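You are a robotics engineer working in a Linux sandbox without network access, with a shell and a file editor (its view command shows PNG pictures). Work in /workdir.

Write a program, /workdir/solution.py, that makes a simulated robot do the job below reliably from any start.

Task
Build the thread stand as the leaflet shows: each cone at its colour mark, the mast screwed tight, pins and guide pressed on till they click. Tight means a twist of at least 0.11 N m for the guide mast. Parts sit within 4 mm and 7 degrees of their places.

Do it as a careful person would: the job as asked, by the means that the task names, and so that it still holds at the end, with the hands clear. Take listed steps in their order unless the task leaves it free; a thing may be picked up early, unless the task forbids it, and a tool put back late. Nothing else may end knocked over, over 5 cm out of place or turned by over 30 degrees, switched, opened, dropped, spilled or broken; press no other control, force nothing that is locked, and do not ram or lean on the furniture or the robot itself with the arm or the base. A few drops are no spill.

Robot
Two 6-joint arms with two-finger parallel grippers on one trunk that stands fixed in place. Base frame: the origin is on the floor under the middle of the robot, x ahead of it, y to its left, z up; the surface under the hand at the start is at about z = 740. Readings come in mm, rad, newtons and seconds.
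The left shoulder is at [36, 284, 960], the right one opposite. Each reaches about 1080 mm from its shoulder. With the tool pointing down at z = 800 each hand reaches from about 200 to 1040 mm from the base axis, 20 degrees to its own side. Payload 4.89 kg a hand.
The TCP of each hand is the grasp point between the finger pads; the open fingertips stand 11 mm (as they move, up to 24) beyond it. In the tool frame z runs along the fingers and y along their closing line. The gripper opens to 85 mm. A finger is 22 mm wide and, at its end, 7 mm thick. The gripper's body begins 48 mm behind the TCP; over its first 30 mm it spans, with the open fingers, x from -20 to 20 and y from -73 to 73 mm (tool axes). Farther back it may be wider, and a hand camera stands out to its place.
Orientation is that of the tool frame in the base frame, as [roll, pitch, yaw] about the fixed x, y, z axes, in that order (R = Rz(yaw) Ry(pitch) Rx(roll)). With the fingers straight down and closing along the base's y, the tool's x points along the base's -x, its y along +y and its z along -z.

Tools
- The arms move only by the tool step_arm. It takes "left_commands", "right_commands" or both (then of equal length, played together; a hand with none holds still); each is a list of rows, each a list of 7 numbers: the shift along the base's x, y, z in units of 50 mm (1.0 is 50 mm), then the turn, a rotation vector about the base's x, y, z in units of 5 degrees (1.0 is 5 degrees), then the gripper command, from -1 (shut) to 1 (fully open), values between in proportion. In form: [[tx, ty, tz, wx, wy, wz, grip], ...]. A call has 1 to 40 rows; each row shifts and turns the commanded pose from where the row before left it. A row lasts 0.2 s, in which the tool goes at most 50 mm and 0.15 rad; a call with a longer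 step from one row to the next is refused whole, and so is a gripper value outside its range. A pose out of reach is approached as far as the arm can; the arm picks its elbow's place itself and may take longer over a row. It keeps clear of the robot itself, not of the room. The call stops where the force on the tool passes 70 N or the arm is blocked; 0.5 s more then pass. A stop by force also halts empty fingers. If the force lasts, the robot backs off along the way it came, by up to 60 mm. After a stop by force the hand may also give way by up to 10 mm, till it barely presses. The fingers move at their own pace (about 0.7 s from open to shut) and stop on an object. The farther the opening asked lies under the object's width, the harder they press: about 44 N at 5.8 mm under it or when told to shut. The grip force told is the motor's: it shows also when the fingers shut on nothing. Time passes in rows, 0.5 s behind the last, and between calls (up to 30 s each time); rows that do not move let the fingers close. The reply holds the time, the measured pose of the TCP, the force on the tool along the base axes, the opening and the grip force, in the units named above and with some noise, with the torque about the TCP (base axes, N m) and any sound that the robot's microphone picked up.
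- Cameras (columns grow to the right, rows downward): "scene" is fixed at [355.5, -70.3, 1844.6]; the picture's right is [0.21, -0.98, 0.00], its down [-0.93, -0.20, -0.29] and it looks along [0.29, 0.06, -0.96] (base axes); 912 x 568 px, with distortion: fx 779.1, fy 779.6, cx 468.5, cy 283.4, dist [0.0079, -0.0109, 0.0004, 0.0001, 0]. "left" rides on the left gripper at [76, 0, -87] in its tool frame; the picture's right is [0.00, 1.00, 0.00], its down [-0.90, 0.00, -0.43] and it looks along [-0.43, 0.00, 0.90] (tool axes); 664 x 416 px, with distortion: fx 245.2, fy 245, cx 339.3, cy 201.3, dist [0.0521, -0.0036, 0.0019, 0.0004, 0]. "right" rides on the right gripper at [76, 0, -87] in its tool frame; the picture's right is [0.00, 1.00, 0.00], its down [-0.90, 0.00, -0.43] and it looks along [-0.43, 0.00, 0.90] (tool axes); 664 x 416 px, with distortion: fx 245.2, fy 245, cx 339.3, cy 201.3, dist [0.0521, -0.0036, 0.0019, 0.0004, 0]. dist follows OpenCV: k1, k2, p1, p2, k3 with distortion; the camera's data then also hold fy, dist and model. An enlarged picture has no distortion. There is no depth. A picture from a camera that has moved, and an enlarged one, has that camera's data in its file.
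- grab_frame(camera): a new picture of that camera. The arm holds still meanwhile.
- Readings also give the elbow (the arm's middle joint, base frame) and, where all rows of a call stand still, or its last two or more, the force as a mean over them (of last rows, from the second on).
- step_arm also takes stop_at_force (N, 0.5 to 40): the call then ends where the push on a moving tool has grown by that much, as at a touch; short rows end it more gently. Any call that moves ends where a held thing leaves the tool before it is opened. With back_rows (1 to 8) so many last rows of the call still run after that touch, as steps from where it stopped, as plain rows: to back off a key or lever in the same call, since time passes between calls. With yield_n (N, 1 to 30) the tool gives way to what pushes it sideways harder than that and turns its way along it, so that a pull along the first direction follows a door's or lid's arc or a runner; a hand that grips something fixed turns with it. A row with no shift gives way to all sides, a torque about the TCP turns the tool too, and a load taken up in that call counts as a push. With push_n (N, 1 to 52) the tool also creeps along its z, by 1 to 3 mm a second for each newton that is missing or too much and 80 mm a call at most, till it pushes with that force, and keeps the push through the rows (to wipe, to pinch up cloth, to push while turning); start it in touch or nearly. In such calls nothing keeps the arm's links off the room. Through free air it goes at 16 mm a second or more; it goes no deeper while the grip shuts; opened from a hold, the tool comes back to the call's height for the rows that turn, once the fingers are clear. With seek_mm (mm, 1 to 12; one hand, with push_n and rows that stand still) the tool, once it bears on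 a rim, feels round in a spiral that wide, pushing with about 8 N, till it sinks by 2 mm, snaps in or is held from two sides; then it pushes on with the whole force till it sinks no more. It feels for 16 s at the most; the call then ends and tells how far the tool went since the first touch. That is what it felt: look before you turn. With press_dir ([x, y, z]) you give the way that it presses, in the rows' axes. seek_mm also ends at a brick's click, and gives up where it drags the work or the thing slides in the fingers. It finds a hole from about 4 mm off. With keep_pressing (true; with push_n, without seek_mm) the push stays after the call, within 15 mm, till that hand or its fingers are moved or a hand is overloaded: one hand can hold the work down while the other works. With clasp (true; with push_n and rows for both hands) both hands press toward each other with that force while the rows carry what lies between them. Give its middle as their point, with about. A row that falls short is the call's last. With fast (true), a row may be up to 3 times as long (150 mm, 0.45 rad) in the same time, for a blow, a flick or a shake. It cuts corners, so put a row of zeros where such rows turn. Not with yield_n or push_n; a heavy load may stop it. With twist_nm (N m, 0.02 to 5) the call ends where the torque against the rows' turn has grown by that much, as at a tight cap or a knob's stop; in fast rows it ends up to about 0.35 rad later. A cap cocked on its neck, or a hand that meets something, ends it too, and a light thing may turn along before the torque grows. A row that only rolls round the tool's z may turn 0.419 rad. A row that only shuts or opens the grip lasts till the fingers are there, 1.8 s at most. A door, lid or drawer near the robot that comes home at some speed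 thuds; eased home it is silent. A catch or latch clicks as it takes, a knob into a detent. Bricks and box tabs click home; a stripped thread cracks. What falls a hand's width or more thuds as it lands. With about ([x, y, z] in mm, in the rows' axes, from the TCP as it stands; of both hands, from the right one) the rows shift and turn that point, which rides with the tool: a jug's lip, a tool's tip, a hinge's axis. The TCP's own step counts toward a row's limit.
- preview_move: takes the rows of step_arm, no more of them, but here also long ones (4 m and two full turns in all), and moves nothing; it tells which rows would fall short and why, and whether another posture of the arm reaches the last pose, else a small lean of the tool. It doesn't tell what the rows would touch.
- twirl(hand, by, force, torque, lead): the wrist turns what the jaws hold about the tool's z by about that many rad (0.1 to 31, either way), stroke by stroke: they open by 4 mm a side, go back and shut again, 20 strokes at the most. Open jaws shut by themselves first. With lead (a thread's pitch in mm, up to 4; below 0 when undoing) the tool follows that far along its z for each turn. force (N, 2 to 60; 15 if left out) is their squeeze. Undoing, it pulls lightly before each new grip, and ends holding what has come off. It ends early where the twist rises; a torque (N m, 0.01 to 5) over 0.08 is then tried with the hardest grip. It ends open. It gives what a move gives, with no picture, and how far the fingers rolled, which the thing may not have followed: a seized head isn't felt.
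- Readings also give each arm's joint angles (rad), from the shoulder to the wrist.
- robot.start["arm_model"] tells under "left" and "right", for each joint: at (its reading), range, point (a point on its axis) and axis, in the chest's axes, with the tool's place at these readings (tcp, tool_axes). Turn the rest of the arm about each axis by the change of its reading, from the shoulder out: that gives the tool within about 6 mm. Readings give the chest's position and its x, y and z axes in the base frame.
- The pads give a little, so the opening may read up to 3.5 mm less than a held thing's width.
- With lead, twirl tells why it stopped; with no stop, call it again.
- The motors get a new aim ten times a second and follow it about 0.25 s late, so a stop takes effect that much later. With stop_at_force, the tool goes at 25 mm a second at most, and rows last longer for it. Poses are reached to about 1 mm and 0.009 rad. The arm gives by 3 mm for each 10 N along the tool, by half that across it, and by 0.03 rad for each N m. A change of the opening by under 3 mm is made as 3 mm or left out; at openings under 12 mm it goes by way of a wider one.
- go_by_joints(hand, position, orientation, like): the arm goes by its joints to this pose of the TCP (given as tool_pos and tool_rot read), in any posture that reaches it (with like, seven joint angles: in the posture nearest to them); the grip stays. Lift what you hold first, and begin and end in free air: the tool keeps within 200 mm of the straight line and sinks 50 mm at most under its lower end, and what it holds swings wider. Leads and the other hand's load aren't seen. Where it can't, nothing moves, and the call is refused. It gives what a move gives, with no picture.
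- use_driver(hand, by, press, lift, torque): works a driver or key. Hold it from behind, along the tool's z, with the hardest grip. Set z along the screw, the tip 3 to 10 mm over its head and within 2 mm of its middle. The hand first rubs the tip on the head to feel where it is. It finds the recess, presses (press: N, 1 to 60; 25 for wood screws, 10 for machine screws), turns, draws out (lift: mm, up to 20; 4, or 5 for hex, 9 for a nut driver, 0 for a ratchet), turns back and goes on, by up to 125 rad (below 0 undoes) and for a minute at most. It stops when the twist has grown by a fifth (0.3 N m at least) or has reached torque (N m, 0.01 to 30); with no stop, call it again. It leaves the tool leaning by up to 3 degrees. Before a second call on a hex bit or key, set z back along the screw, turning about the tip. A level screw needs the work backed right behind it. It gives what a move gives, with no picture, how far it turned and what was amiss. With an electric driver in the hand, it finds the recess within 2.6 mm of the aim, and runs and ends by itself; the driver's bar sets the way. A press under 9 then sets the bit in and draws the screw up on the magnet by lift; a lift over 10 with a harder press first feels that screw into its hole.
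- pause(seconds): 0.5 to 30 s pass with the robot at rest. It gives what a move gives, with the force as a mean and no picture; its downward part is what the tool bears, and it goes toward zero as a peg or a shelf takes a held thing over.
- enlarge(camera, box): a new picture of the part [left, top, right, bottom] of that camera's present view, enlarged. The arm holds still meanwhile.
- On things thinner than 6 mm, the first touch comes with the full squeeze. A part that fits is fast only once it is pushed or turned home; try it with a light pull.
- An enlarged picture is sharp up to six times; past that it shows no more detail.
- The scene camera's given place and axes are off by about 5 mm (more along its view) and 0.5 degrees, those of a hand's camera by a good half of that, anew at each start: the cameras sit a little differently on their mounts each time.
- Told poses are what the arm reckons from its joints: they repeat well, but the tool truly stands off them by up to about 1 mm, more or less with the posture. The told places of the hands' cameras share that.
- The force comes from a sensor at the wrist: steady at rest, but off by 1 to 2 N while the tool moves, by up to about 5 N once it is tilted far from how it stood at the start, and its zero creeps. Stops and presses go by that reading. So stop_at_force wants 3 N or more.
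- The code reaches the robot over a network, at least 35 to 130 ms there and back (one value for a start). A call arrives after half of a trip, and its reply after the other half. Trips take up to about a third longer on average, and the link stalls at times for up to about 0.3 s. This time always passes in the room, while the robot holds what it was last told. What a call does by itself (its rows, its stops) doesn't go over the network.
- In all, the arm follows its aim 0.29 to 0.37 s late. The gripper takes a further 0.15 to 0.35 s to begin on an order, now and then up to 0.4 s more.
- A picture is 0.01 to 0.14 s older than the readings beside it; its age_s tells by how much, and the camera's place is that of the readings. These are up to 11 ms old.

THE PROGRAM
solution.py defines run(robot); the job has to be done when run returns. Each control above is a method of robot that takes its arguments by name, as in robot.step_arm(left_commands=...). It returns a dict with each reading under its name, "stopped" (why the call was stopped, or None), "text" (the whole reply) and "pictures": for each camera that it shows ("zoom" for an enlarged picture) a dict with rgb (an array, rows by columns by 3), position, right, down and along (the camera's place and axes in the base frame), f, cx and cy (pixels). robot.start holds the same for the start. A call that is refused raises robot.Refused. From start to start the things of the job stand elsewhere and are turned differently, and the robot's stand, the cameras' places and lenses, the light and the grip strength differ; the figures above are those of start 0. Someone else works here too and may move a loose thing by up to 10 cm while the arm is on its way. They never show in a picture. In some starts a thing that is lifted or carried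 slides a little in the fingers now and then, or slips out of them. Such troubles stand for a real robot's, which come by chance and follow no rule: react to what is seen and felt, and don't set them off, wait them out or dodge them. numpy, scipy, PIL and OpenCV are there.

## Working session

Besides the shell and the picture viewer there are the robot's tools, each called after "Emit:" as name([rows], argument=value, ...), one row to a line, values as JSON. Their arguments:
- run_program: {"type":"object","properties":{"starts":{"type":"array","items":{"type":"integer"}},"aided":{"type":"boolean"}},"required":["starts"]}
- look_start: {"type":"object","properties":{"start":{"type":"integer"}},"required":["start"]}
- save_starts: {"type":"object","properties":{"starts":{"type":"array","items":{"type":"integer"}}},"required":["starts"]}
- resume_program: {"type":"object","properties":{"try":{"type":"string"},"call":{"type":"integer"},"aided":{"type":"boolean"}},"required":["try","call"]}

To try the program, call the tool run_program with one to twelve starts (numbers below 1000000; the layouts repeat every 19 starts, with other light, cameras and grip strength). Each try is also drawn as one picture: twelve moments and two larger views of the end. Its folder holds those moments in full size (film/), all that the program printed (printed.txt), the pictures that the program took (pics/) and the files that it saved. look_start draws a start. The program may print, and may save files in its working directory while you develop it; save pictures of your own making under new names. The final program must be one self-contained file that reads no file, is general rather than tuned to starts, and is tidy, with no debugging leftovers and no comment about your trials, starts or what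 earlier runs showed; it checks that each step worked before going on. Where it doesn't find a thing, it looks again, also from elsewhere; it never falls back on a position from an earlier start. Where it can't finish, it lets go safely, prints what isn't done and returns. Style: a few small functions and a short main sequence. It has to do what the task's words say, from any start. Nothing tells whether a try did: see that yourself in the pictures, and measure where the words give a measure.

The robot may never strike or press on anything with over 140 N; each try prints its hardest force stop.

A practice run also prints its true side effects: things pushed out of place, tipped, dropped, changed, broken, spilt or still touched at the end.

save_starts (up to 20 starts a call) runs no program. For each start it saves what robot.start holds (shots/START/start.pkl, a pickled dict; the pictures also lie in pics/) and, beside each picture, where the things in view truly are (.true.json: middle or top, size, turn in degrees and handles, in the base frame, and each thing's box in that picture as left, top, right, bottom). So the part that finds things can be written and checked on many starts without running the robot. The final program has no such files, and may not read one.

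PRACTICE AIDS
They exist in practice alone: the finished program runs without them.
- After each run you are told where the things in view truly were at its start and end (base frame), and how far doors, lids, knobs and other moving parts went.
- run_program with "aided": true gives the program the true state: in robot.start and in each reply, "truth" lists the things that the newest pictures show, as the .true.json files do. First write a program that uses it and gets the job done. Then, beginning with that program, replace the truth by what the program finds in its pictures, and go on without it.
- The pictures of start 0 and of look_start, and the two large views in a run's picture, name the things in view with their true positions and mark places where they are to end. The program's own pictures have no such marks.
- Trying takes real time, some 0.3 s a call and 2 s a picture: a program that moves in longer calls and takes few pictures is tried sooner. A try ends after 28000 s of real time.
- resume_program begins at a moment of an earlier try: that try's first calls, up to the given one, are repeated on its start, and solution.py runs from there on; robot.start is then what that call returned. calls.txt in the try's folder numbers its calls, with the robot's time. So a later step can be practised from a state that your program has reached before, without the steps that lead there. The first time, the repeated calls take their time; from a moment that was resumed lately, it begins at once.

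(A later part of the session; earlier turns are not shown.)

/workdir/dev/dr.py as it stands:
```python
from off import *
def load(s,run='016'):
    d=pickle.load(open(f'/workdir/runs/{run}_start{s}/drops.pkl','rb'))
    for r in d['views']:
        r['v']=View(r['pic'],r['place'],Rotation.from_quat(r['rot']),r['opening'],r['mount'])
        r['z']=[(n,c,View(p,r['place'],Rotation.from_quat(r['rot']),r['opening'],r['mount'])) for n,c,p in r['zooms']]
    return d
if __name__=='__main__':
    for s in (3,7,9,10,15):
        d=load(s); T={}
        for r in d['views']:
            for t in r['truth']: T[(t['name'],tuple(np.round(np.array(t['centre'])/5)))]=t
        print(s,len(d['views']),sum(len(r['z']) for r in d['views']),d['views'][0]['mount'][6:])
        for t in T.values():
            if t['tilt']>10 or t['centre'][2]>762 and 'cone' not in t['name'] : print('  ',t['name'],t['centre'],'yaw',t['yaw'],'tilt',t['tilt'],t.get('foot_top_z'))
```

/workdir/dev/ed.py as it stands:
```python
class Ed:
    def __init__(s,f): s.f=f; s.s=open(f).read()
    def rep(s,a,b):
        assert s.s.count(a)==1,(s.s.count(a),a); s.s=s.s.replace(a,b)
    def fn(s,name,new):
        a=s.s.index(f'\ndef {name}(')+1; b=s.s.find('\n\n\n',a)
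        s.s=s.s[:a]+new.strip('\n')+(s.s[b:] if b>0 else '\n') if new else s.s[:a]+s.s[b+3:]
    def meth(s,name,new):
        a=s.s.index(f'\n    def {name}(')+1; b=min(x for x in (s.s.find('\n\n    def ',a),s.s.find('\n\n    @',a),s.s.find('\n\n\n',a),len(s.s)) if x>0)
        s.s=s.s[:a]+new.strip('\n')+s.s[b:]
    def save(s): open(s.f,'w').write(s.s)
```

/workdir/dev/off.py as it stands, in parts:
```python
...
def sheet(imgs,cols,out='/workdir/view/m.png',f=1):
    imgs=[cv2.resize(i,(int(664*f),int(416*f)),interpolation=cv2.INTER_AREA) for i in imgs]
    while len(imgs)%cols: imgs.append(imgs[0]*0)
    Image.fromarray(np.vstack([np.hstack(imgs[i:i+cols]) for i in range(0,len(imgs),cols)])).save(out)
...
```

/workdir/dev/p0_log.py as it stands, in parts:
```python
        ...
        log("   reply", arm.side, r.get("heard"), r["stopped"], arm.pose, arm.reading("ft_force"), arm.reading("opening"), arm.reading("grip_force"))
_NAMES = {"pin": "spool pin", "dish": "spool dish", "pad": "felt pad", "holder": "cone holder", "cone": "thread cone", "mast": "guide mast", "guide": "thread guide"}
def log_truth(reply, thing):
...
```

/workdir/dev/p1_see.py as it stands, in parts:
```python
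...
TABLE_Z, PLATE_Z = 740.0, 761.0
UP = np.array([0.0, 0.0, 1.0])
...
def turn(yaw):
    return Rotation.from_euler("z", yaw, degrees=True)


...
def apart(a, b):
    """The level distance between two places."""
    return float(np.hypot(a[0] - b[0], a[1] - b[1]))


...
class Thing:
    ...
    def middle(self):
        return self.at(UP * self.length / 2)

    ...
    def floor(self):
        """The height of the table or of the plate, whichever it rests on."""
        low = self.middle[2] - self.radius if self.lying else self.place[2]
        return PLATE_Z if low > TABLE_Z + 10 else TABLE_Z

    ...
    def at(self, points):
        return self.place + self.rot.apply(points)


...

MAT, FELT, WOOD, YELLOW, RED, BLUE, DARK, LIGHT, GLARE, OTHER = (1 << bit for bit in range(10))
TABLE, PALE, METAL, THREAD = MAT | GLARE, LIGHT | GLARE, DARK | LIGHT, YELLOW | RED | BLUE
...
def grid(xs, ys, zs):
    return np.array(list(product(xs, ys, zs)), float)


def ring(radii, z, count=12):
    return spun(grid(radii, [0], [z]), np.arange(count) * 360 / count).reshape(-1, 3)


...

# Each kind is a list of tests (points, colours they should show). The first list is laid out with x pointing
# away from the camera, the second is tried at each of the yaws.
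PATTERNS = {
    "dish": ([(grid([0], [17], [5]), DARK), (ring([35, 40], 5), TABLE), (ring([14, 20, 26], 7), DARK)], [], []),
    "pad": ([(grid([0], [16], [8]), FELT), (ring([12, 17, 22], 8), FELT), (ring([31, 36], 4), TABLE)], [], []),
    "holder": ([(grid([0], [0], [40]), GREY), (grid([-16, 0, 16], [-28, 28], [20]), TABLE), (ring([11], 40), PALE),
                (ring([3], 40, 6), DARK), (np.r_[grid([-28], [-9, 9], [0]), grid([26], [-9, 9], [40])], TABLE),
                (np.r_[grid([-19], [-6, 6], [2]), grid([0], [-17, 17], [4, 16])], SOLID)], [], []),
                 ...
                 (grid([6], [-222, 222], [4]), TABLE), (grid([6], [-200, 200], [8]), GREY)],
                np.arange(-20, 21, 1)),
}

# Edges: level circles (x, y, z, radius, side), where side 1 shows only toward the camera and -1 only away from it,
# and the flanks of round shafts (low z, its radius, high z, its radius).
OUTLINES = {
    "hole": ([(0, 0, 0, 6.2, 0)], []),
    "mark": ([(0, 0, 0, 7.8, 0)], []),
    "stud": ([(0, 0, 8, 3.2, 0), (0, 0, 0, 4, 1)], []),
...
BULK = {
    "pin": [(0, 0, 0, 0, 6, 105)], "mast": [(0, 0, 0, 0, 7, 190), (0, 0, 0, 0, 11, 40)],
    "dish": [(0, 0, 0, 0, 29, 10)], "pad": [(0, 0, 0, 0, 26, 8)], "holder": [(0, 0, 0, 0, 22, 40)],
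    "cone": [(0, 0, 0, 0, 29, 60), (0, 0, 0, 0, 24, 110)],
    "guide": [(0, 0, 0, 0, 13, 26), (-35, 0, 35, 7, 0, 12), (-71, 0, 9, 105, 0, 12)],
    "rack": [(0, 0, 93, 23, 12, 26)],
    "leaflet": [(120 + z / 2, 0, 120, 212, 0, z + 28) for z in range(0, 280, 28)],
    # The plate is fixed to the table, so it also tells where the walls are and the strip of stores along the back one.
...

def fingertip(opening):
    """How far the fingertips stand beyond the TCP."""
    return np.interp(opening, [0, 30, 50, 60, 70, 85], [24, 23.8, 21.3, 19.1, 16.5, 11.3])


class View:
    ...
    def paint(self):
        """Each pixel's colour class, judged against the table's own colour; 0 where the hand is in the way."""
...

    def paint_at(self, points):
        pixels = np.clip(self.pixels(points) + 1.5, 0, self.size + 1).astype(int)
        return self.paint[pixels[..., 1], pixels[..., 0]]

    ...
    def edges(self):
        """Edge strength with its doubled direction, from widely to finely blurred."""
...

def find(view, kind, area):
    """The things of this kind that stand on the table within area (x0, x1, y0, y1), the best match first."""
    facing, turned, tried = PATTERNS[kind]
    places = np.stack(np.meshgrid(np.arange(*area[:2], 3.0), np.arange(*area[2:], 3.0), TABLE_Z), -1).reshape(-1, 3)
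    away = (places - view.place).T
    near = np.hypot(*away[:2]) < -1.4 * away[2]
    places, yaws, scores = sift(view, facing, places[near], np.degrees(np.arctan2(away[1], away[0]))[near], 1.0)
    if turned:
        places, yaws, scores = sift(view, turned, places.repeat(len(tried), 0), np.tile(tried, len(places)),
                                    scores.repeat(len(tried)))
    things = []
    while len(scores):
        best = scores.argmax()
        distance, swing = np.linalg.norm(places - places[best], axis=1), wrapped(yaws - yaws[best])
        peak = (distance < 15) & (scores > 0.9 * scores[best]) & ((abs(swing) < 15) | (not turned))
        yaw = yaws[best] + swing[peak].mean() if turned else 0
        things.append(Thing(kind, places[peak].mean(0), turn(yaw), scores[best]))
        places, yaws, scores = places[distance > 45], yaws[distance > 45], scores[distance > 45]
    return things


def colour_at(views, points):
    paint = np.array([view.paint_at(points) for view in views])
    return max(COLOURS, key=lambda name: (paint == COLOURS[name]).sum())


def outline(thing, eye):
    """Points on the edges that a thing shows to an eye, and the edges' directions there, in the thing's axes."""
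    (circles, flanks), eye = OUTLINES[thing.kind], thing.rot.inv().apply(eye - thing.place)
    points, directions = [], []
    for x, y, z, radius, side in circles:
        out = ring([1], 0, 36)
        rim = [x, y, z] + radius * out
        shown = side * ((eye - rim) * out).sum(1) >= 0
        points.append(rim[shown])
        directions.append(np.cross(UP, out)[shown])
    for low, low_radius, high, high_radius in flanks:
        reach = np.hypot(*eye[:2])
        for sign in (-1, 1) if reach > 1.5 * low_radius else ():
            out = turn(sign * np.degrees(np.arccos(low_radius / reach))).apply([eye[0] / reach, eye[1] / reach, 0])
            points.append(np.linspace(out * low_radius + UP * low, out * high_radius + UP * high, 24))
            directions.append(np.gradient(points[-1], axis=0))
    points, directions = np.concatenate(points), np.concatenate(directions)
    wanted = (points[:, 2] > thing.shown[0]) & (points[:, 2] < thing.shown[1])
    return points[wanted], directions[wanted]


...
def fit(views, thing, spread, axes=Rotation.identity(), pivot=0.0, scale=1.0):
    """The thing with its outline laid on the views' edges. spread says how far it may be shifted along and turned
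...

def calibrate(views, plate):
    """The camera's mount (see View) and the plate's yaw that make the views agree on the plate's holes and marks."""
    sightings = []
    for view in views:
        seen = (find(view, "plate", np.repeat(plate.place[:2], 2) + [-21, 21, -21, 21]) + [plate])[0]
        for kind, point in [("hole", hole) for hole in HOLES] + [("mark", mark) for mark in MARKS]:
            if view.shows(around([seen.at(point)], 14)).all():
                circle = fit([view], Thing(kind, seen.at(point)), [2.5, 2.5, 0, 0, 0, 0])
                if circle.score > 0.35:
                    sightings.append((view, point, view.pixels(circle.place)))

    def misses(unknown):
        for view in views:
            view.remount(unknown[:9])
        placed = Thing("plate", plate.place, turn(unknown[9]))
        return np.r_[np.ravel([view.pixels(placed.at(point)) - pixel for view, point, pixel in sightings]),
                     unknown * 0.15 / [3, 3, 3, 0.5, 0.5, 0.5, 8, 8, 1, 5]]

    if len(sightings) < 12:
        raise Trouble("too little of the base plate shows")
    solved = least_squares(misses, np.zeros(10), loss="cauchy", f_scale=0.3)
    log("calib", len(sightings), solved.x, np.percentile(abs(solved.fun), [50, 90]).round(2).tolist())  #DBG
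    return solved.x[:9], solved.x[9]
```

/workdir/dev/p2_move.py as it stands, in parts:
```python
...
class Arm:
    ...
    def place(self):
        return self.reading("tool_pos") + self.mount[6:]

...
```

```bash
cd /workdir/dev
cp p1_see.py /tmp/p1_016.py; cp p2_move.py /tmp/p2_016.py; cp p3_job.py /tmp/p3_016.py
python3 - <<'E'
from ed import Ed
e=Ed('p1_see.py')
e.rep("MAT, FELT, WOOD, YELLOW, RED, BLUE, DARK, LIGHT, GLARE, OTHER = (1 << bit for bit in range(10))","MAT, FELT, WOOD, YELLOW, RED, BLUE, DARK, LIGHT, GLARE, OTHER, EDGY = (1 << bit for bit in range(11))")
e.rep('''# Each kind is a list of tests''','''def lying_pattern(length, radius, colours):
    along, beyond = np.linspace(-0.42, 0.42, 9) * length, length / 2 + 8 + 0.6 * radius
    return ([(grid([0], [0], [radius]), colours)],
            [(grid(along[::8], [0], [radius]), colours), (grid(along, [-0.4 * radius, 0.4 * radius], [radius]), colours),
             (np.r_[grid(along[::2], [-1.2 * radius - 8, 1.2 * radius + 8], [radius]),
                    grid([-beyond, beyond], [-3, 0, 3], [radius])], TABLE)],
            np.arange(-90, 90, 3))


# Each kind is a list of tests''')
e.rep('''                np.arange(-20, 21, 1)),
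}''','''                np.arange(-20, 21, 1)),
    "lying pin": lying_pattern(105, 6, EDGY), "lying mast": lying_pattern(190, 8, EDGY),
    "lying holder": lying_pattern(40, 18, EDGY), "lying cone": lying_pattern(90, 24, THREAD),
}

# How a part lies on its side: the lean of its axis, the height of its middle, and flanks that show only then.
LYING = {"pin": (90, 6, [(99, 5.8, 104.5, 4.2)]), "mast": (91.5, 9, []), "cone": (94.5, 24.5, []),
         "holder": (96, 18, [(3, 21, 39, 16.5)])}''')
e.rep('''    def paint_at(self, points):''','''    def hide(self, things):
        """Leaves these things out of the paint."""
        for thing in things:
            for x, y, length, width, radius, height in BULK[thing.kind]:
                corners = grid([x - length, x + length], [y - width, y + width], [0, height])
                pixels = self.pixels(thing.at((corners[:, None] + ring([radius + 2], 0)).reshape(-1, 3)))
                cv2.fillConvexPoly(self.paint, cv2.convexHull(np.int32(pixels + 1.5)), 0)

    def mark_bare(self):
        """Paints the bare plate and rack as table too, and all that is neither bare nor plain as EDGY."""
        edgy = np.pad(cv2.blur(np.linalg.norm(self.edges[1], axis=-1), (3, 3)) > EDGE_THR, 1)
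        bare = ~edgy & (self.paint & (TABLE | PALE | WOOD) > 0)
        self.paint = np.where(bare, self.paint | GLARE, (self.paint | EDGY) * (self.paint > 0))

    def paint_at(self, points):''')
e.rep('def fingertip(opening):','EDGE_THR = 0.45\ndef fingertip(opening):')
e.rep('''def find(view, kind, area):
    """The things of this kind that stand on the table within area''','''def find(view, kind, area, floor=TABLE_Z):
    """The things of this kind that rest at the floor's height within area''')
e.rep("np.arange(*area[2:], 3.0), TABLE_Z), -1)","np.arange(*area[2:], 3.0), floor), -1)")
e.rep('''    points, directions = [], []
    for x, y, z, radius, side in circles:''','''    points, directions = [], []
    for x, y, z, radius, side in circles:''')
e.rep("    for low, low_radius, high, high_radius in flanks:","    for low, low_radius, high, high_radius in flanks + (LYING[thing.kind][2] if thing.lying else []):")
e.rep("return PLATE_Z if low > TABLE_Z + 10 else TABLE_Z","return PLATE_Z if low > TABLE_Z + 7 else TABLE_Z")
e.rep('''def calibrate(views, plate):''','''def laid(thing, spot, heading):
    """The thing on its side, with its middle over the spot and its top toward the heading."""
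    lean, height, _ = LYING[thing.kind]
    rot = Rotation.from_euler("ZY", [heading, lean], degrees=True)
    return replace(thing, place=spot + UP * height - rot.apply(UP * thing.length / 2), rot=rot, shown=(-1, 999))


def fit_lying(view, thing):
    """The lying thing as it fits the view best, whichever way its top points."""
    spot, step = np.r_[thing.middle[:2], thing.floor], 30 if thing.kind == "holder" else 180
    seeds = [laid(thing, spot, heading) for heading in thing.yaw + np.arange(0, 360, step)]
    spread = [5, 4, 3, 0, 2.5, 300 / thing.length]
    return max((fit([view], seed, spread, turn(seed.yaw), thing.length / 2) for seed in seeds), key=lambda seen: seen.score)


def calibrate(views, plate):''')
e.save()
E
python3 - <<'E'
from dr import *
imgs=[]
for s,i in ((3,4),(7,4),(15,4),(10,4),(9,4),(3,0)):
    v=load(s)['views'][i]['v']; v.mark_bare()
    o=v.picture['rgb'].copy(); m=v.paint[1:-1,1:-1]
    o[m&EDGY>0]=o[m&EDGY>0]*0.5+[127,0,0]
    imgs.append(o)
sheet(imgs,3)
E
```

```text
(no output)
```

View /workdir/view/m.png

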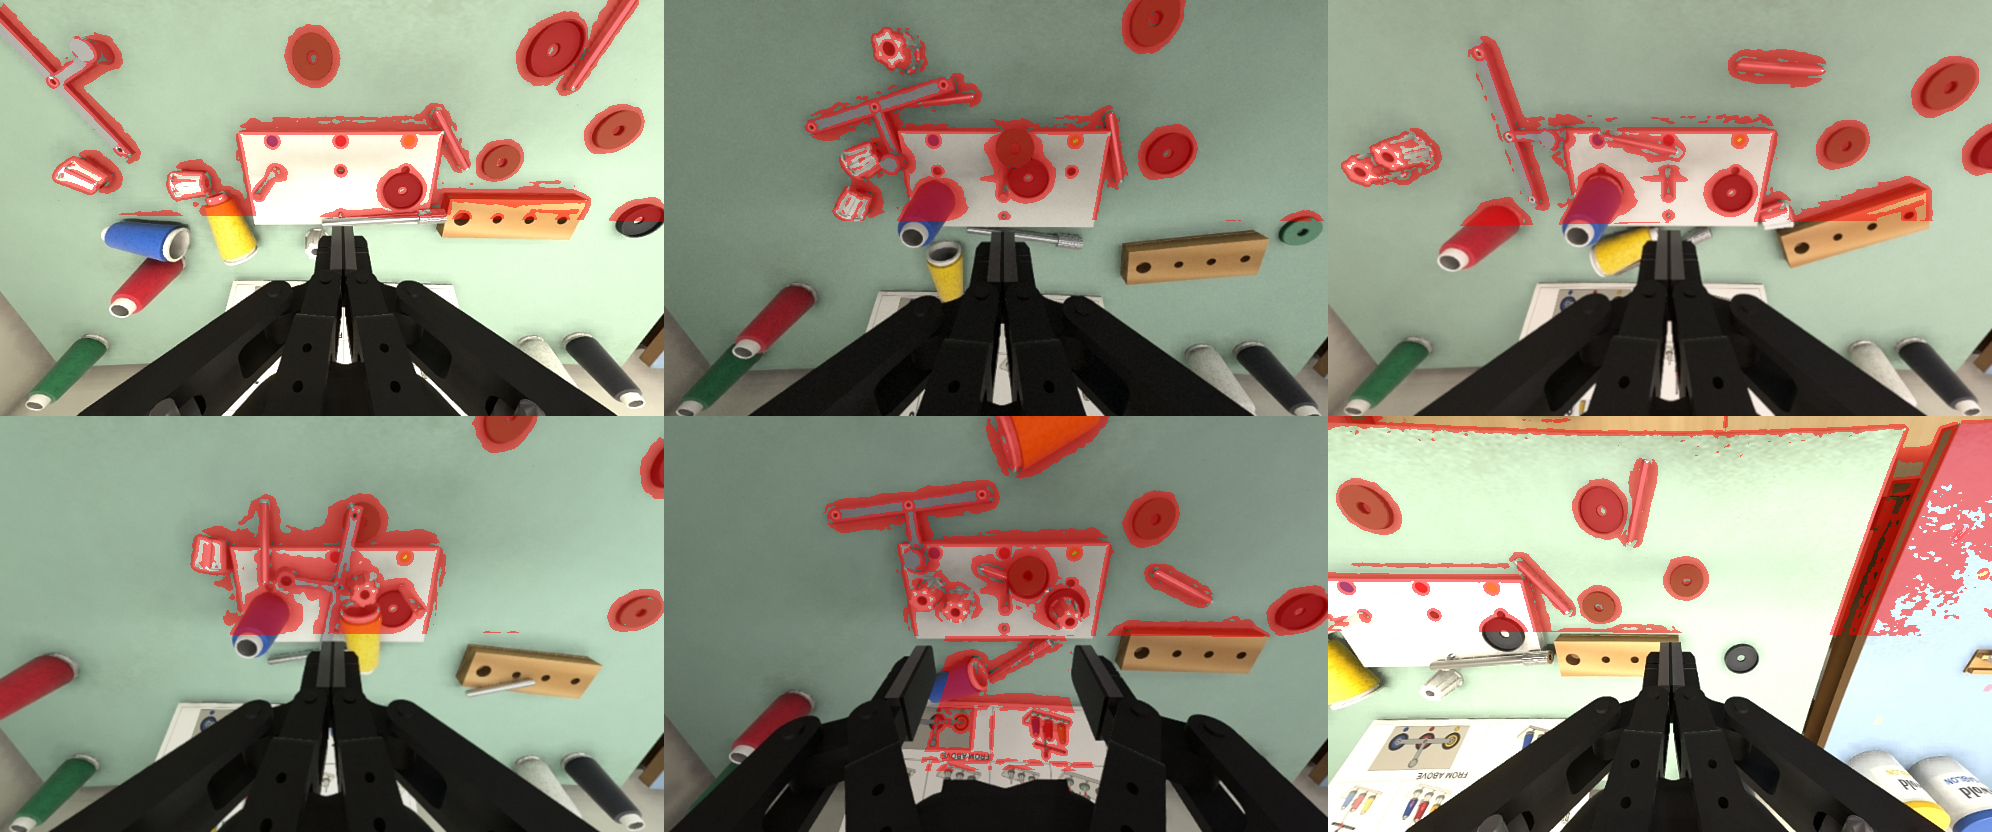

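```bash
cd /workdir/dev && python3 - <<'E'
from ed import Ed
e=Ed('p1_see.py')
e.meth('mark_bare','''    def mark_bare(self):
        """Paints the plain parts of the plate and the rack as table too, and all that is left as STRAY."""
        detail = abs(self.logs - cv2.GaussianBlur(self.logs, (0, 0), 1.6)).mean(-1)
        marked = cv2.morphologyEx(np.uint8(detail > 0.012 + 2.5 * np.median(detail)), cv2.MORPH_CLOSE, np.ones((5, 5), np.uint8))
        bare = (self.paint & MAT > 0) | (np.pad(marked, 1) == 0) & (self.paint & (PALE | WOOD) > 0)
        self.paint = np.where(bare, self.paint | GLARE, (self.paint | STRAY) * (self.paint > 0))''')
e.s=e.s.replace('EDGY','STRAY').replace('EDGE_THR = 0.45\n','')
e.save()
E
python3 - <<'E'
from dr import *
imgs=[]
for s,i in ((3,4),(7,4),(15,4),(10,4),(9,4),(3,0)):
    v=load(s)['views'][i]['v']; v.mark_bare()
    o=v.picture['rgb'].copy(); m=v.paint[1:-1,1:-1]
    o[m&STRAY>0]=o[m&STRAY>0]*0.5+[127,0,0]
    imgs.append(o[:260,100:560] if i else o[:260,:460])
Image.fromarray(cv2.resize(np.vstack([np.hstack(imgs[:3]),np.hstack(imgs[3:])]),None,fx=1.4,fy=1.4)).save('/workdir/view/m.png')
E
```

```text
(no output)
```

View /workdir/view/m.png

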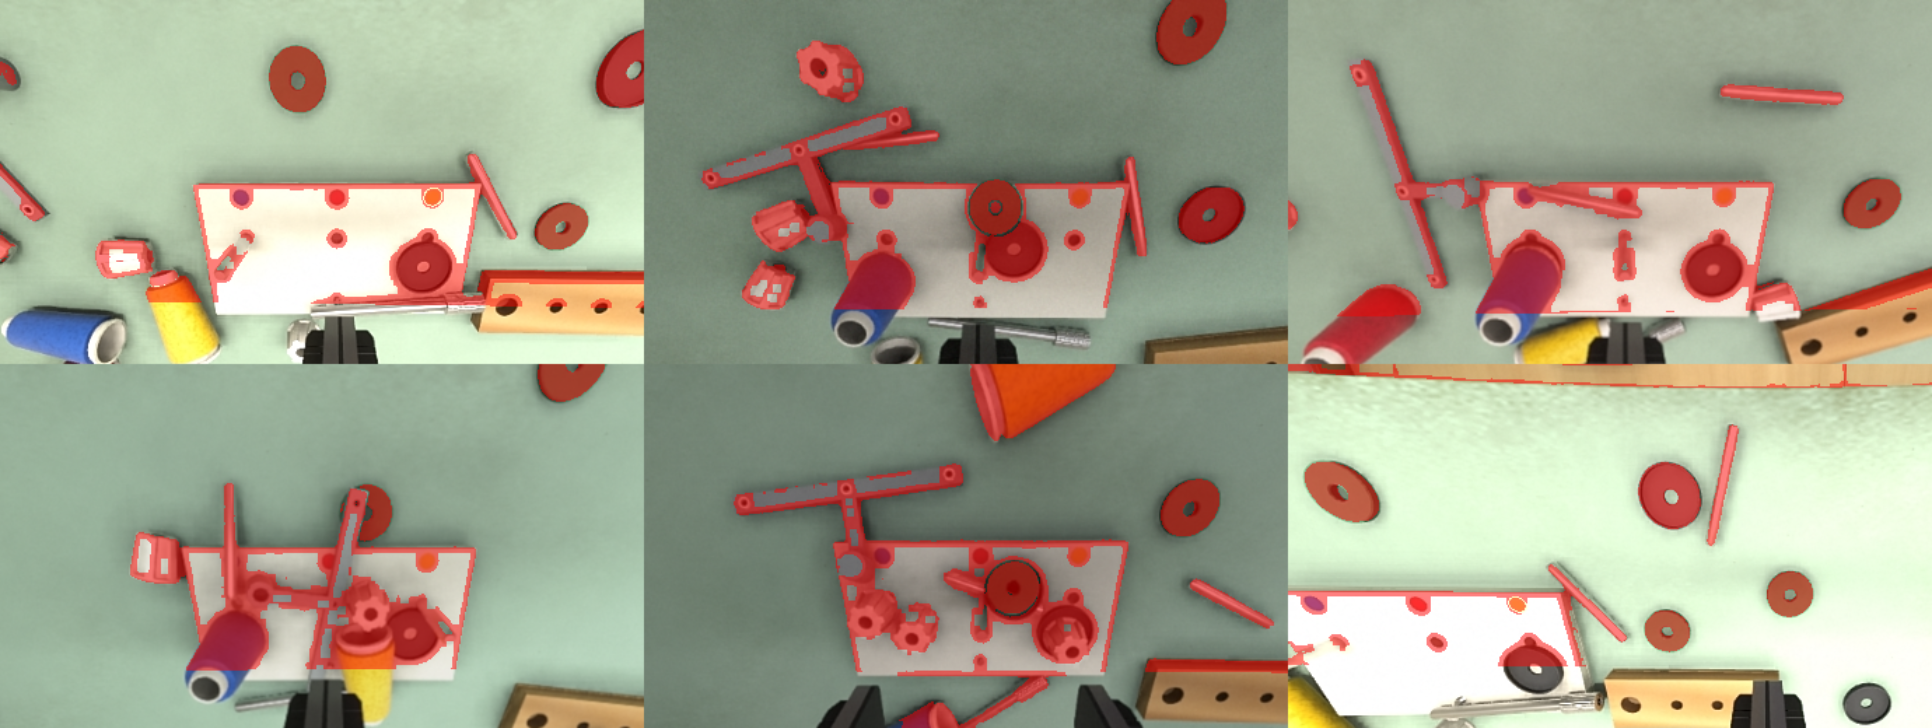

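```bash
cd /workdir/dev && python3 - <<'E'
from ed import Ed
e=Ed('p1_see.py')
e.rep('''    "leaflet": [(120 + z / 2''','''    "rim": [(-55, 0, 0, 140, 0, 21), (92, 0, 0, 140, 0, 21), (18.5, -140, 73.5, 0, 0, 21), (18.5, 140, 73.5, 0, 0, 21)],
    "leaflet": [(120 + z / 2''')
e.rep('''def calibrate(views, plate):''','''def strays(view, kind, plate):
    """What may be a part of this kind, standing or lying, on the table or the plate."""
    x, y = plate.place[:2]
    areas = {TABLE_Z: (x - 230, x + 440, y - 625, y + 625), PLATE_Z: (x - 65, x + 102, y - 150, y + 150)}
    for name, (floor, area) in product([name for name in PATTERNS if name.endswith(kind)], areas.items()):
        for match in find(view, name, area, floor)[:3]:
            thing = replace(match, kind=kind)
            if name == kind:
                seen = fit([view], thing, [3, 3, 1.5, 0, 0, 2 * (kind == "guide")])
            else:
                seen = fit_lying(view, laid(thing, match.place, match.yaw))
            colour = colour_at([view], seen.at(ring([17], 60))) if kind == "cone" else ""
            yield replace(seen, score=seen.score * match.score, colour=colour), match.score


def calibrate(views, plate):''')
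e.save()
E
cat > t20.py <<'E'
from dr import *
import time
from multiprocessing import Pool
K={'spool pin':'pin','spool dish':'dish','felt pad':'pad','cone holder':'holder','thread cone':'cone','guide mast':'mast','thread guide':'guide'}
def kind(n): return [v for k,v in K.items() if k in n][0]
H={'pin':52.5,'dish':5,'pad':4,'holder':20,'cone':55,'mast':95,'guide':13}
def one(s):
    d=load(s); T={}; out=[]
    for r in d['views']:
        for t in r['truth']: T[(t['name'],tuple(np.round(np.array(t['centre'])/5)))]=t
    T=list(T.values()); plate=Thing('plate',d['plate'])
    fell=[t for t in T if t['centre'][2]>700 and (t['tilt']>10 or t['centre'][2]-H[kind(t['name'])]>755)]
    known=[Thing(k,p,turn(y)) for k,p,y in d['known'] if k=='leaflet']+[Thing('rim',d['plate'])]
    known+=[Thing(kind(t['name']),np.array(t['centre'])-UP*H[kind(t['name'])]) for t in T if t not in fell and 'guide' not in t['name'][6:]]
    best={}; false=[]; t0=time.time()
    for i,r in enumerate(d['views'][:8]):
        v=r['v']; v.mark_bare(); v.hide(known)
        for k in ('pin','mast','holder','cone','dish','pad'):
            for c,ps in strays(v,k,plate):
                t=min(fell,key=lambda t:np.linalg.norm(c.middle-t['centre'])+200*(kind(t['name'])!=k)); e=c.middle-t['centre']
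                if kind(t['name'])==k and np.linalg.norm(e)<22 and c.lying==(60<t['tilt']<120):
                    best.setdefault(fell.index(t),[]).append((round(c.score,2),round(ps,2),i,e.round().tolist(),round(c.yaw)))
                elif c.score>0.2:
                    n=min(fell,key=lambda t:apart(c.middle,t['centre']))
                    false.append((round(c.score,2),round(ps,2),k,c.lying,i,c.middle.round().tolist(),kind(n['name']),round(apart(c.middle,n['centre']))))
    out.append(f'== {s} {time.time()-t0:.0f}s')
    for j,t in enumerate(fell): out.append(f"{kind(t['name'])} {t['centre']} t{t['tilt']} n={len(best.get(j,[]))} {sorted(best.get(j,[]))[::-1][:1]}")
    for f in sorted(false)[::-1]:
        if f[-1]>45 or f[2]==f[-2]: out.append(f'   F {f}')
    return '\n'.join(out).replace('np.float64','').replace('.0,',',').replace('.0]',']')
if __name__=='__main__':
    for o in Pool(5).map(one,(3,7,9,10,15)): print(o)
E
OMP_NUM_THREADS=1 python3 t20.py
```

```text
== 3 477s
dish [687, 158, 766] t0 n=6 [((0.43), (0.55), 1, [6, -0, 1], 0)]
holder [677, -157, 758] t96 n=0 []
cone [748, -114, 764] t94 n=3 [((0.64), (1.0), 3, [7, -3, -1], 13)]
holder [666, -299, 758] t96 n=1 [((0.47), (1.0), 4, [1, 2, -1], 30)]
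cone [769, -251, 765] t94 n=4 [((0.62), (1.0), 6, [4, -1, -3], -100)]
pin [616, 224, 746] t90 n=3 [((0.5), (1.0), 0, [4, 7, -2], -144)]
pin [503, 373, 746] t90 n=1 [((0.44), (1.0), 0, [4, 2, -1], 165)]
mast [734, 130, 770] t91 n=5 [((0.3), (0.94), 3, [1, -5, 3], -86)]
   F ((0.48), (0.89), 'pin', True, 4, [706, 387, 742], 'pin', 187)
   F ((0.46), (0.88), 'pin', True, 4, [706, 289, 745], 'pin', 111)
   F ((0.4), (0.55), 'dish', False, 1, [696, 144, 747], 'dish', 17)
   F ((0.37), (0.94), 'mast', True, 4, [703, 326, 747], 'pin', 134)
   F ((0.36), (0.89), 'mast', True, 4, [566, -283, 750], 'holder', 102)
   F ((0.35), (0.88), 'pin', True, 4, [612, 205, 764], 'pin', 19)
   F ((0.34), (0.94), 'mast', True, 1, [719, 337, 751], 'pin', 153)
   F ((0.34), (0.86), 'pin', True, 3, [745, 82, 745], 'mast', 49)
   F ((0.33), (0.88), 'pin', True, 1, [705, 379, 745], 'pin', 178)
   F ((0.32), (0.94), 'mast', True, 0, [589, 697, 755], 'pin', 335)
   F ((0.3), (0.83), 'holder', True, 1, [751, 248, 757], 'dish', 110)
   F ((0.3), (0.66), 'pin', True, 6, [737, 83, 768], 'mast', 47)
   F ((0.28), (1.0), 'holder', False, 1, [660, 82, 760], 'dish', 80)
   F ((0.28), (0.83), 'pin', True, 1, [710, 275, 746], 'pin', 107)
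   F ((0.28), (0.8), 'mast', True, 2, [784, 695, 752], 'pin', 427)
   F ((0.27), (1.0), 'holder', False, 5, [638, 25, 781], 'dish', 142)
   F ((0.27), (1.0), 'holder', False, 1, [658, 104, 781], 'dish', 62)
   F ((0.27), (1.0), 'holder', False, 0, [653, 84, 760], 'dish', 81)
   F ((0.27), (0.77), 'mast', True, 1, [640, 693, 752], 'pin', 348)
   F ((0.26), (1.0), 'holder', False, 0, [643, 105, 781], 'dish', 69)
   F ((0.26), (0.85), 'pin', True, 2, [758, 692, 747], 'pin', 408)
   F ((0.26), (0.83), 'holder', True, 2, [744, 246, 757], 'dish', 105)
   F ((0.26), (0.75), 'mast', True, 2, [746, 161, 771], 'mast', 33)
   F ((0.25), (0.82), 'mast', True, 1, [740, 194, 771], 'dish', 64)
   F ((0.25), (0.8), 'mast', True, 2, [741, 164, 750], 'mast', 34)
   F ((0.25), (0.76), 'mast', True, 3, [728, 237, 746], 'dish', 89)
   F ((0.25), (0.71), 'mast', True, 0, [549, 695, 752], 'pin', 325)
   F ((0.25), (0.65), 'pin', True, 0, [613, 31, 769], 'dish', 147)
   F ((0.25), (0.58), 'pin', True, 5, [505, -315, 748], 'holder', 162)
   F ((0.24), (0.83), 'holder', True, 5, [548, -263, 758], 'holder', 124)
   F ((0.24), (0.74), 'holder', True, 0, [626, 76, 757], 'dish', 103)
   F ((0.24), (0.73), 'holder', True, 0, [621, 70, 784], 'dish', 110)
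   F ((0.24), (0.69), 'holder', True, 1, [624, 73, 755], 'dish', 106)
   F ((0.24), (0.62), 'holder', True, 4, [621, -36, 780], 'holder', 133)
   F ((0.23), (0.94), 'pin', True, 5, [526, -251, 745], 'holder', 148)
   F ((0.23), (0.87), 'pin', True, 0, [640, 696, 750], 'pin', 351)
   F ((0.23), (0.67), 'holder', True, 1, [628, 67, 782], 'dish', 108)
   F ((0.23), (0.62), 'holder', True, 4, [620, 54, 780], 'dish', 123)
   F ((0.22), (0.65), 'holder', True, 3, [740, 222, 782], 'dish', 83)
   F ((0.21), (0.92), 'holder', False, 4, [523, -194, 759], 'holder', 159)
   F ((0.21), (0.52), 'mast', True, 0, [615, 74, 770], 'dish', 111)
   F ((0.21), (0.47), 'dish', False, 5, [693, 175, 746], 'dish', 18)
   F ((0.2), (0.85), 'mast', True, 3, [742, 166, 748], 'mast', 37)
   F ((0.2), (0.78), 'pin', True, 2, [707, 376, 746], 'pin', 178)
   F ((0.2), (0.69), 'holder', True, 1, [735, 179, 781], 'mast', 49)
== 7 467s
dish [664, -50, 766] t0 n=3 [((0.46), (0.69), 4, [1, -3, 0], 0)]
cone [843, -181, 765] t94 n=3 [((0.43), (0.8), 7, [7, -5, -1], 171)]
pad [620, -71, 770] t13 n=5 [((0.54), (0.8), 4, [1, -3, -5], 0)]
holder [640, -276, 758] t96 n=2 [((0.47), (1.0), 4, [4, -11, -0], -167)]
holder [705, -308, 758] t96 n=1 [((0.39), (0.78), 6, [1, -1, 2], 151)]
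cone [695, -184, 816] t0 n=1 [((0.71), (0.94), 6, [3, -2, -1], 0)]
pin [627, 71, 746] t90 n=3 [((0.45), (1.0), 0, [-2, 4, -3], -161)]
pin [565, -176, 746] t90 n=2 [((0.29), (0.86), 6, [-1, 3, -3], 97)]
mast [772, -51, 749] t91 n=4 [((0.44), (1.0), 1, [-0, -4, -2], 82)]
   F ((0.7), (1.0), 'cone', False, 6, [703, -166, 797], 'cone', 19)
   F ((0.51), (0.87), 'pin', True, 3, [781, 217, 744], 'pin', 212)
   F ((0.48), (0.73), 'pad', False, 4, [625, -73, 745], 'pad', 5)
   F ((0.47), (0.88), 'pin', True, 3, [787, 171, 746], 'pin', 189)
   F ((0.43), (0.93), 'cone', True, 6, [704, -160, 794], 'cone', 26)
   F ((0.42), (0.89), 'pin', True, 1, [771, 260, 745], 'pin', 238)
   F ((0.4), (0.89), 'holder', True, 0, [503, 545, 762], 'pin', 490)
   F ((0.39), (1.0), 'pin', True, 4, [622, 53, 763], 'pin', 19)
   F ((0.38), (0.6), 'dish', False, 1, [665, -71, 747], 'dish', 22)
   F ((0.37), (0.6), 'dish', False, 4, [673, -50, 745], 'dish', 9)
   F ((0.35), (0.93), 'cone', True, 6, [706, -153, 767], 'cone', 33)
   F ((0.35), (0.89), 'pin', True, 1, [786, 162, 744], 'pin', 183)
   F ((0.34), (0.86), 'holder', True, 6, [795, -182, 759], 'cone', 48)
   F ((0.32), (1.0), 'mast', True, 1, [789, 222, 753], 'pin', 222)
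   F ((0.32), (0.83), 'holder', True, 3, [769, 22, 758], 'mast', 73)
   F ((0.32), (0.79), 'holder', True, 6, [724, -87, 777], 'mast', 60)
   F ((0.31), (0.51), 'dish', False, 0, [673, -71, 748], 'dish', 23)
   F ((0.29), (0.6), 'pad', False, 0, [628, -104, 745], 'pad', 34)
   F ((0.27), (0.54), 'pad', False, 1, [616, -103, 745], 'pad', 32)
   F ((0.25), (0.88), 'mast', True, 3, [783, 200, 750], 'pin', 202)
   F ((0.25), (0.87), 'holder', True, 5, [653, -208, 772], 'cone', 49)
   F ((0.25), (0.83), 'holder', True, 1, [771, 23, 751], 'mast', 74)
   F ((0.24), (0.71), 'pin', True, 5, [609, -160, 768], 'pin', 47)
   F ((0.23), (0.93), 'holder', True, 4, [593, -229, 779], 'pin', 60)
   F ((0.23), (0.88), 'holder', True, 5, [590, -261, 757], 'holder', 52)
   F ((0.23), (0.78), 'holder', True, 3, [833, 146, 758], 'mast', 207)
   F ((0.23), (0.57), 'mast', True, 5, [580, -260, 751], 'holder', 62)
   F ((0.23), (0.57), 'mast', True, 0, [577, 544, 753], 'pin', 475)
   F ((0.22), (0.73), 'holder', True, 2, [829, 134, 757], 'mast', 193)
   F ((0.22), (0.69), 'holder', False, 4, [650, 2, 760], 'dish', 54)
   F ((0.22), (0.67), 'holder', True, 5, [618, -184, 783], 'pin', 54)
   F ((0.21), (0.92), 'holder', True, 4, [595, -239, 759], 'holder', 58)
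   F ((0.21), (0.92), 'holder', False, 2, [781, 29, 760], 'mast', 80)
   F ((0.21), (0.87), 'holder', True, 2, [742, 547, 762], 'pin', 489)
   F ((0.2), (0.77), 'mast', True, 0, [615, 543, 753], 'pin', 472)
== 9 462s
dish [741, -46, 766] t0 n=5 [((0.17), (0.43), 4, [-5, -3, 1], 0)]
holder [732, -201, 781] t0 n=2 [((0.35), (0.67), 4, [-5, -2, 0], 0)]
cone [523, -83, 765] t94 n=2 [((0.52), (0.87), 0, [-2, -10, -6], 112)]
pad [688, -104, 780] t16 n=1 [((0.38), (0.49), 4, [-0, -1, -14], 0)]
holder [745, -47, 785] t0 n=1 [((0.22), (0.33), 1, [-3, -6, -4], 0)]
dish [693, -103, 775] t19 n=2 [((0.13), (0.31), 0, [-6, 1, -8], 0)]
holder [715, -242, 781] t0 n=0 []
cone [886, -224, 764] t94 n=3 [((0.46), (0.93), 7, [-5, -4, -3], -61)]
pin [717, 127, 746] t90 n=3 [((0.47), (1.0), 4, [-4, 1, -1], -118)]
pin [697, -121, 767] t90 n=2 [((0.24), (0.71), 0, [-20, -3, -3], -88)]
mast [865, -133, 749] t91 n=4 [((0.18), (0.8), 3, [-6, -4, -2], 123)]
   F ((0.46), (0.88), 'holder', True, 6, [728, -200, 778], 'holder', 4)
   F ((0.45), (0.86), 'holder', True, 5, [534, -134, 759], 'cone', 52)
   F ((0.44), (0.81), 'holder', True, 6, [731, -181, 759], 'holder', 20)
   F ((0.42), (1.0), 'holder', True, 6, [815, -90, 755], 'mast', 66)
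   F ((0.42), (1.0), 'holder', True, 6, [808, -112, 776], 'mast', 61)
   F ((0.41), (1.0), 'holder', True, 4, [704, -251, 778], 'holder', 14)
   F ((0.41), (0.81), 'pin', True, 0, [789, 204, 745], 'pin', 106)
   F ((0.39), (0.94), 'holder', True, 4, [712, -258, 759], 'holder', 16)
   F ((0.39), (0.77), 'holder', True, 6, [710, -249, 783], 'holder', 8)
   F ((0.37), (1.0), 'pin', True, 6, [608, -315, 746], 'holder', 130)
   F ((0.36), (0.88), 'holder', True, 1, [744, -44, 763], 'holder', 3)
   F ((0.35), (0.86), 'mast', True, 4, [783, 152, 747], 'pin', 71)
   F ((0.34), (0.88), 'pin', True, 1, [785, 205, 745], 'pin', 103)
   F ((0.34), (0.78), 'holder', True, 5, [710, -248, 783], 'holder', 8)
   F ((0.32), (0.92), 'holder', True, 4, [742, -206, 756], 'holder', 11)
   F ((0.32), (0.89), 'holder', True, 4, [733, -201, 779], 'holder', 1)
   F ((0.32), (0.88), 'pin', True, 3, [785, 115, 748], 'pin', 69)
   F ((0.29), (0.74), 'pin', True, 6, [663, -263, 765], 'holder', 56)
   F ((0.28), (1.0), 'mast', True, 1, [796, 166, 752], 'pin', 88)
   F ((0.28), (0.78), 'pin', True, 3, [781, 146, 745], 'pin', 67)
   F ((0.28), (0.74), 'holder', True, 5, [665, -237, 761], 'holder', 51)
   F ((0.27), (0.77), 'mast', True, 1, [689, 491, 752], 'pin', 365)
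   F ((0.27), (0.75), 'holder', True, 5, [658, -253, 782], 'holder', 58)
   F ((0.26), (0.83), 'pin', True, 1, [790, 109, 746], 'pin', 75)
   F ((0.25), (0.85), 'pin', True, 5, [695, -126, 744], 'pin', 5)
   F ((0.25), (0.62), 'mast', True, 5, [602, -276, 751], 'holder', 118)
   F ((0.24), (0.88), 'holder', True, 3, [815, -78, 758], 'mast', 74)
   F ((0.24), (0.83), 'holder', True, 3, [804, 76, 753], 'pin', 100)
   F ((0.23), (1.0), 'holder', False, 4, [589, -168, 759], 'cone', 107)
   F ((0.22), (0.8), 'pin', True, 4, [689, -127, 746], 'pin', 9)
   F ((0.22), (0.71), 'mast', True, 0, [599, 493, 753], 'pin', 384)
   F ((0.2), (0.73), 'pin', True, 2, [811, 491, 747], 'pin', 376)
== 10 488s
dish [897, 26, 745] t180 n=3 [((0.73), (1.0), 3, [-2, -4, 0], 0)]
holder [659, -151, 758] t96 n=3 [((0.6), (1.0), 4, [-1, -6, 1], 168)]
cone [781, 56, 785] t94 n=7 [((0.41), (0.88), 3, [-2, -3, -2], 9)]
dish [738, 101, 766] t0 n=2 [((0.47), (0.62), 1, [-4, -3, 1], 0)]
holder [702, 53, 781] t0 n=1 [((0.32), (0.56), 0, [-4, -2, 1], 0)]
cone [739, -81, 816] t0 n=1 [((0.79), (1.0), 6, [-2, -3, -0], 0)]
pin [879, 287, 772] t90 n=0 []
pin [644, -78, 765] t68 n=5 [((0.43), (0.87), 5, [-4, -11, -3], -167)]
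mast [827, -8, 749] t91 n=3 [((0.31), (0.93), 3, [5, -8, 2], -84)]
   F ((0.72), (1.0), 'cone', False, 6, [741, -64, 797], 'cone', 17)
   F ((0.56), (1.0), 'holder', True, 4, [655, -144, 779], 'holder', 8)
   F ((0.48), (0.94), 'pin', True, 2, [879, 279, 749], 'pin', 8)
   F ((0.41), (0.89), 'pin', True, 1, [830, 381, 745], 'pin', 106)
   F ((0.41), (0.88), 'pin', True, 3, [891, 308, 748], 'pin', 24)
   F ((0.4), (0.85), 'holder', True, 0, [714, 11, 782], 'holder', 44)
   F ((0.38), (0.89), 'pin', True, 1, [819, 285, 745], 'pin', 60)
   F ((0.38), (0.56), 'dish', False, 1, [737, 83, 747], 'dish', 18)
   F ((0.37), (0.93), 'cone', True, 6, [744, -53, 765], 'cone', 28)
   F ((0.37), (0.83), 'pin', True, 2, [876, 313, 747], 'pin', 26)
   F ((0.37), (0.83), 'holder', True, 6, [697, -32, 757], 'cone', 65)
   F ((0.37), (0.73), 'cone', True, 1, [784, 17, 762], 'cone', 39)
   F ((0.36), (0.77), 'holder', True, 0, [723, -9, 764], 'holder', 65)
   F ((0.34), (0.86), 'holder', True, 1, [704, 16, 755], 'holder', 37)
   F ((0.34), (0.86), 'cone', True, 6, [742, -60, 794], 'cone', 22)
   F ((0.34), (0.84), 'holder', True, 1, [702, 38, 775], 'holder', 15)
   F ((0.33), (0.72), 'pin', True, 0, [646, 37, 762], 'holder', 59)
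   F ((0.32), (0.85), 'holder', True, 0, [709, 65, 757], 'holder', 14)
   F ((0.32), (0.77), 'pin', True, 4, [697, 1, 744], 'holder', 52)
   F ((0.32), (0.72), 'holder', True, 5, [691, -58, 777], 'pin', 51)
   F ((0.31), (0.65), 'holder', True, 6, [695, -49, 779], 'cone', 54)
   F ((0.3), (0.88), 'pin', True, 3, [837, -53, 747], 'mast', 46)
   F ((0.3), (0.81), 'pin', True, 3, [825, 294, 748], 'pin', 54)
   F ((0.3), (0.81), 'holder', True, 0, [663, -14, 773], 'pin', 67)
   F ((0.29), (1.0), 'mast', True, 1, [838, 341, 752], 'pin', 68)
   F ((0.29), (0.78), 'holder', True, 0, [698, 84, 778], 'holder', 31)
   F ((0.28), (0.83), 'holder', True, 0, [677, -42, 756], 'pin', 49)
   F ((0.28), (0.62), 'holder', True, 7, [783, -22, 778], 'mast', 46)
   F ((0.26), (0.81), 'holder', True, 1, [855, 244, 756], 'pin', 49)
   F ((0.26), (0.8), 'pin', True, 2, [976, 640, 749], 'pin', 366)
   F ((0.25), (0.72), 'mast', True, 0, [600, 643, 752], 'pin', 452)
   F ((0.25), (0.71), 'pin', True, 4, [692, 0, 762], 'holder', 54)
   F ((0.23), (0.83), 'pin', True, 1, [823, 332, 744], 'pin', 72)
   F ((0.23), (0.78), 'pin', True, 0, [686, 9, 743], 'holder', 47)
   F ((0.23), (0.65), 'pin', True, 5, [670, 8, 766], 'holder', 55)
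   F ((0.22), (0.77), 'mast', True, 0, [640, 646, 755], 'pin', 431)
   F ((0.22), (0.75), 'pin', True, 6, [699, -15, 745], 'holder', 68)
== 15 484s
dish [735, -80, 766] t0 n=0 []
holder [781, 180, 758] t96 n=3 [((0.3), (0.89), 1, [-3, 6, 1], 56)]
cone [836, -50, 765] t94 n=3 [((0.65), (1.0), 3, [-3, -2, -3], 114)]
dish [738, 108, 766] t0 n=4 [((0.58), (0.7), 4, [-2, -4, 0], 0)]
cone [736, -79, 826] t0 n=1 [((0.79), (1.0), 6, [0, 8, -9], 0)]
pin [578, 150, 746] t90 n=2 [((0.5), (1.0), 4, [1, 2, -2], -98)]
pin [665, -23, 767] t90 n=4 [((0.48), (0.86), 4, [-8, -10, -0], 88)]
mast [859, 1, 749] t91 n=4 [((0.31), (0.69), 1, [-18, -8, 0], 114)]
   F ((0.65), (1.0), 'cone', False, 6, [741, -50, 798], 'cone', 30)
   F ((0.47), (0.89), 'pin', True, 3, [796, 242, 745], 'holder', 64)
   F ((0.43), (0.83), 'pin', True, 4, [713, -191, 743], 'dish', 113)
   F ((0.41), (0.58), 'dish', False, 1, [733, 92, 747], 'dish', 17)
   F ((0.4), (1.0), 'cone', True, 6, [737, -62, 787], 'cone', 17)
   F ((0.39), (0.79), 'holder', True, 1, [804, 11, 776], 'mast', 56)
   F ((0.38), (0.92), 'pin', True, 6, [666, -7, 745], 'pin', 16)
   F ((0.36), (0.86), 'pin', True, 4, [656, -31, 743], 'pin', 12)
   F ((0.35), (0.89), 'holder', True, 6, [818, 54, 754], 'mast', 67)
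   F ((0.34), (0.78), 'pin', True, 5, [674, 0, 744], 'pin', 25)
   F ((0.34), (0.63), 'dish', False, 0, [739, 90, 747], 'dish', 18)
   F ((0.33), (0.77), 'pin', True, 6, [831, 46, 740], 'mast', 53)
   F ((0.32), (0.81), 'mast', True, 5, [652, -86, 767], 'pin', 65)
   F ((0.31), (0.87), 'pin', True, 5, [648, -139, 747], 'dish', 105)
   F ((0.31), (0.86), 'mast', True, 4, [767, 298, 743], 'holder', 118)
   F ((0.31), (0.78), 'pin', True, 0, [657, -47, 751], 'pin', 25)
   F ((0.31), (0.75), 'holder', True, 7, [852, -94, 759], 'cone', 47)
   F ((0.3), (0.88), 'pin', True, 1, [757, 330, 747], 'holder', 152)
   F ((0.3), (0.87), 'mast', True, 6, [654, -86, 767], 'pin', 64)
   F ((0.3), (0.8), 'cone', True, 6, [745, -41, 767], 'cone', 39)
   F ((0.29), (0.8), 'pin', True, 2, [988, 640, 748], 'holder', 505)
   F ((0.28), (0.77), 'holder', True, 6, [759, 24, 777], 'dish', 87)
   F ((0.27), (0.82), 'pin', True, 6, [653, -47, 748], 'pin', 27)
   F ((0.27), (0.78), 'pin', True, 2, [852, 271, 743], 'holder', 115)
   F ((0.27), (0.65), 'holder', True, 0, [747, 362, 759], 'holder', 185)
   F ((0.26), (0.94), 'holder', True, 4, [744, 342, 762], 'holder', 167)
   F ((0.26), (0.8), 'mast', True, 5, [649, -100, 777], 'pin', 78)
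   F ((0.25), (0.83), 'pin', True, 3, [829, 205, 741], 'holder', 54)
   F ((0.25), (0.83), 'holder', True, 3, [821, 207, 766], 'holder', 48)
   F ((0.25), (0.77), 'pin', True, 2, [938, 642, 750], 'holder', 488)
   F ((0.25), (0.57), 'mast', True, 0, [648, 27, 768], 'pin', 53)
   F ((0.24), (0.87), 'pin', True, 0, [709, 643, 750], 'holder', 469)
   F ((0.24), (0.87), 'mast', True, 4, [647, -72, 750], 'pin', 52)
   F ((0.24), (0.83), 'pin', True, 1, [796, 235, 746], 'holder', 57)
   F ((0.23), (0.87), 'mast', True, 4, [643, -72, 768], 'pin', 53)
   F ((0.23), (0.87), 'holder', True, 5, [668, -74, 788], 'pin', 51)
   F ((0.23), (0.73), 'holder', True, 2, [844, 226, 760], 'holder', 78)
   F ((0.22), (0.81), 'mast', True, 5, [652, -115, 743], 'dish', 90)
   F ((0.22), (0.78), 'holder', True, 1, [839, 226, 760], 'holder', 74)
   F ((0.22), (0.7), 'cone', True, 1, [827, -73, 757], 'cone', 25)
   F ((0.21), (0.67), 'pin', True, 5, [642, -121, 766], 'pin', 101)
   F ((0.21), (0.67), 'mast', True, 6, [787, -21, 770], 'cone', 57)
   F ((0.21), (0.63), 'mast', True, 0, [609, 644, 753], 'holder', 495)
   F ((0.21), (0.36), 'cone', True, 1, [814, -21, 789], 'cone', 36)
   F ((0.2), (1.0), 'holder', False, 4, [561, -187, 761], 'pin', 195)
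```

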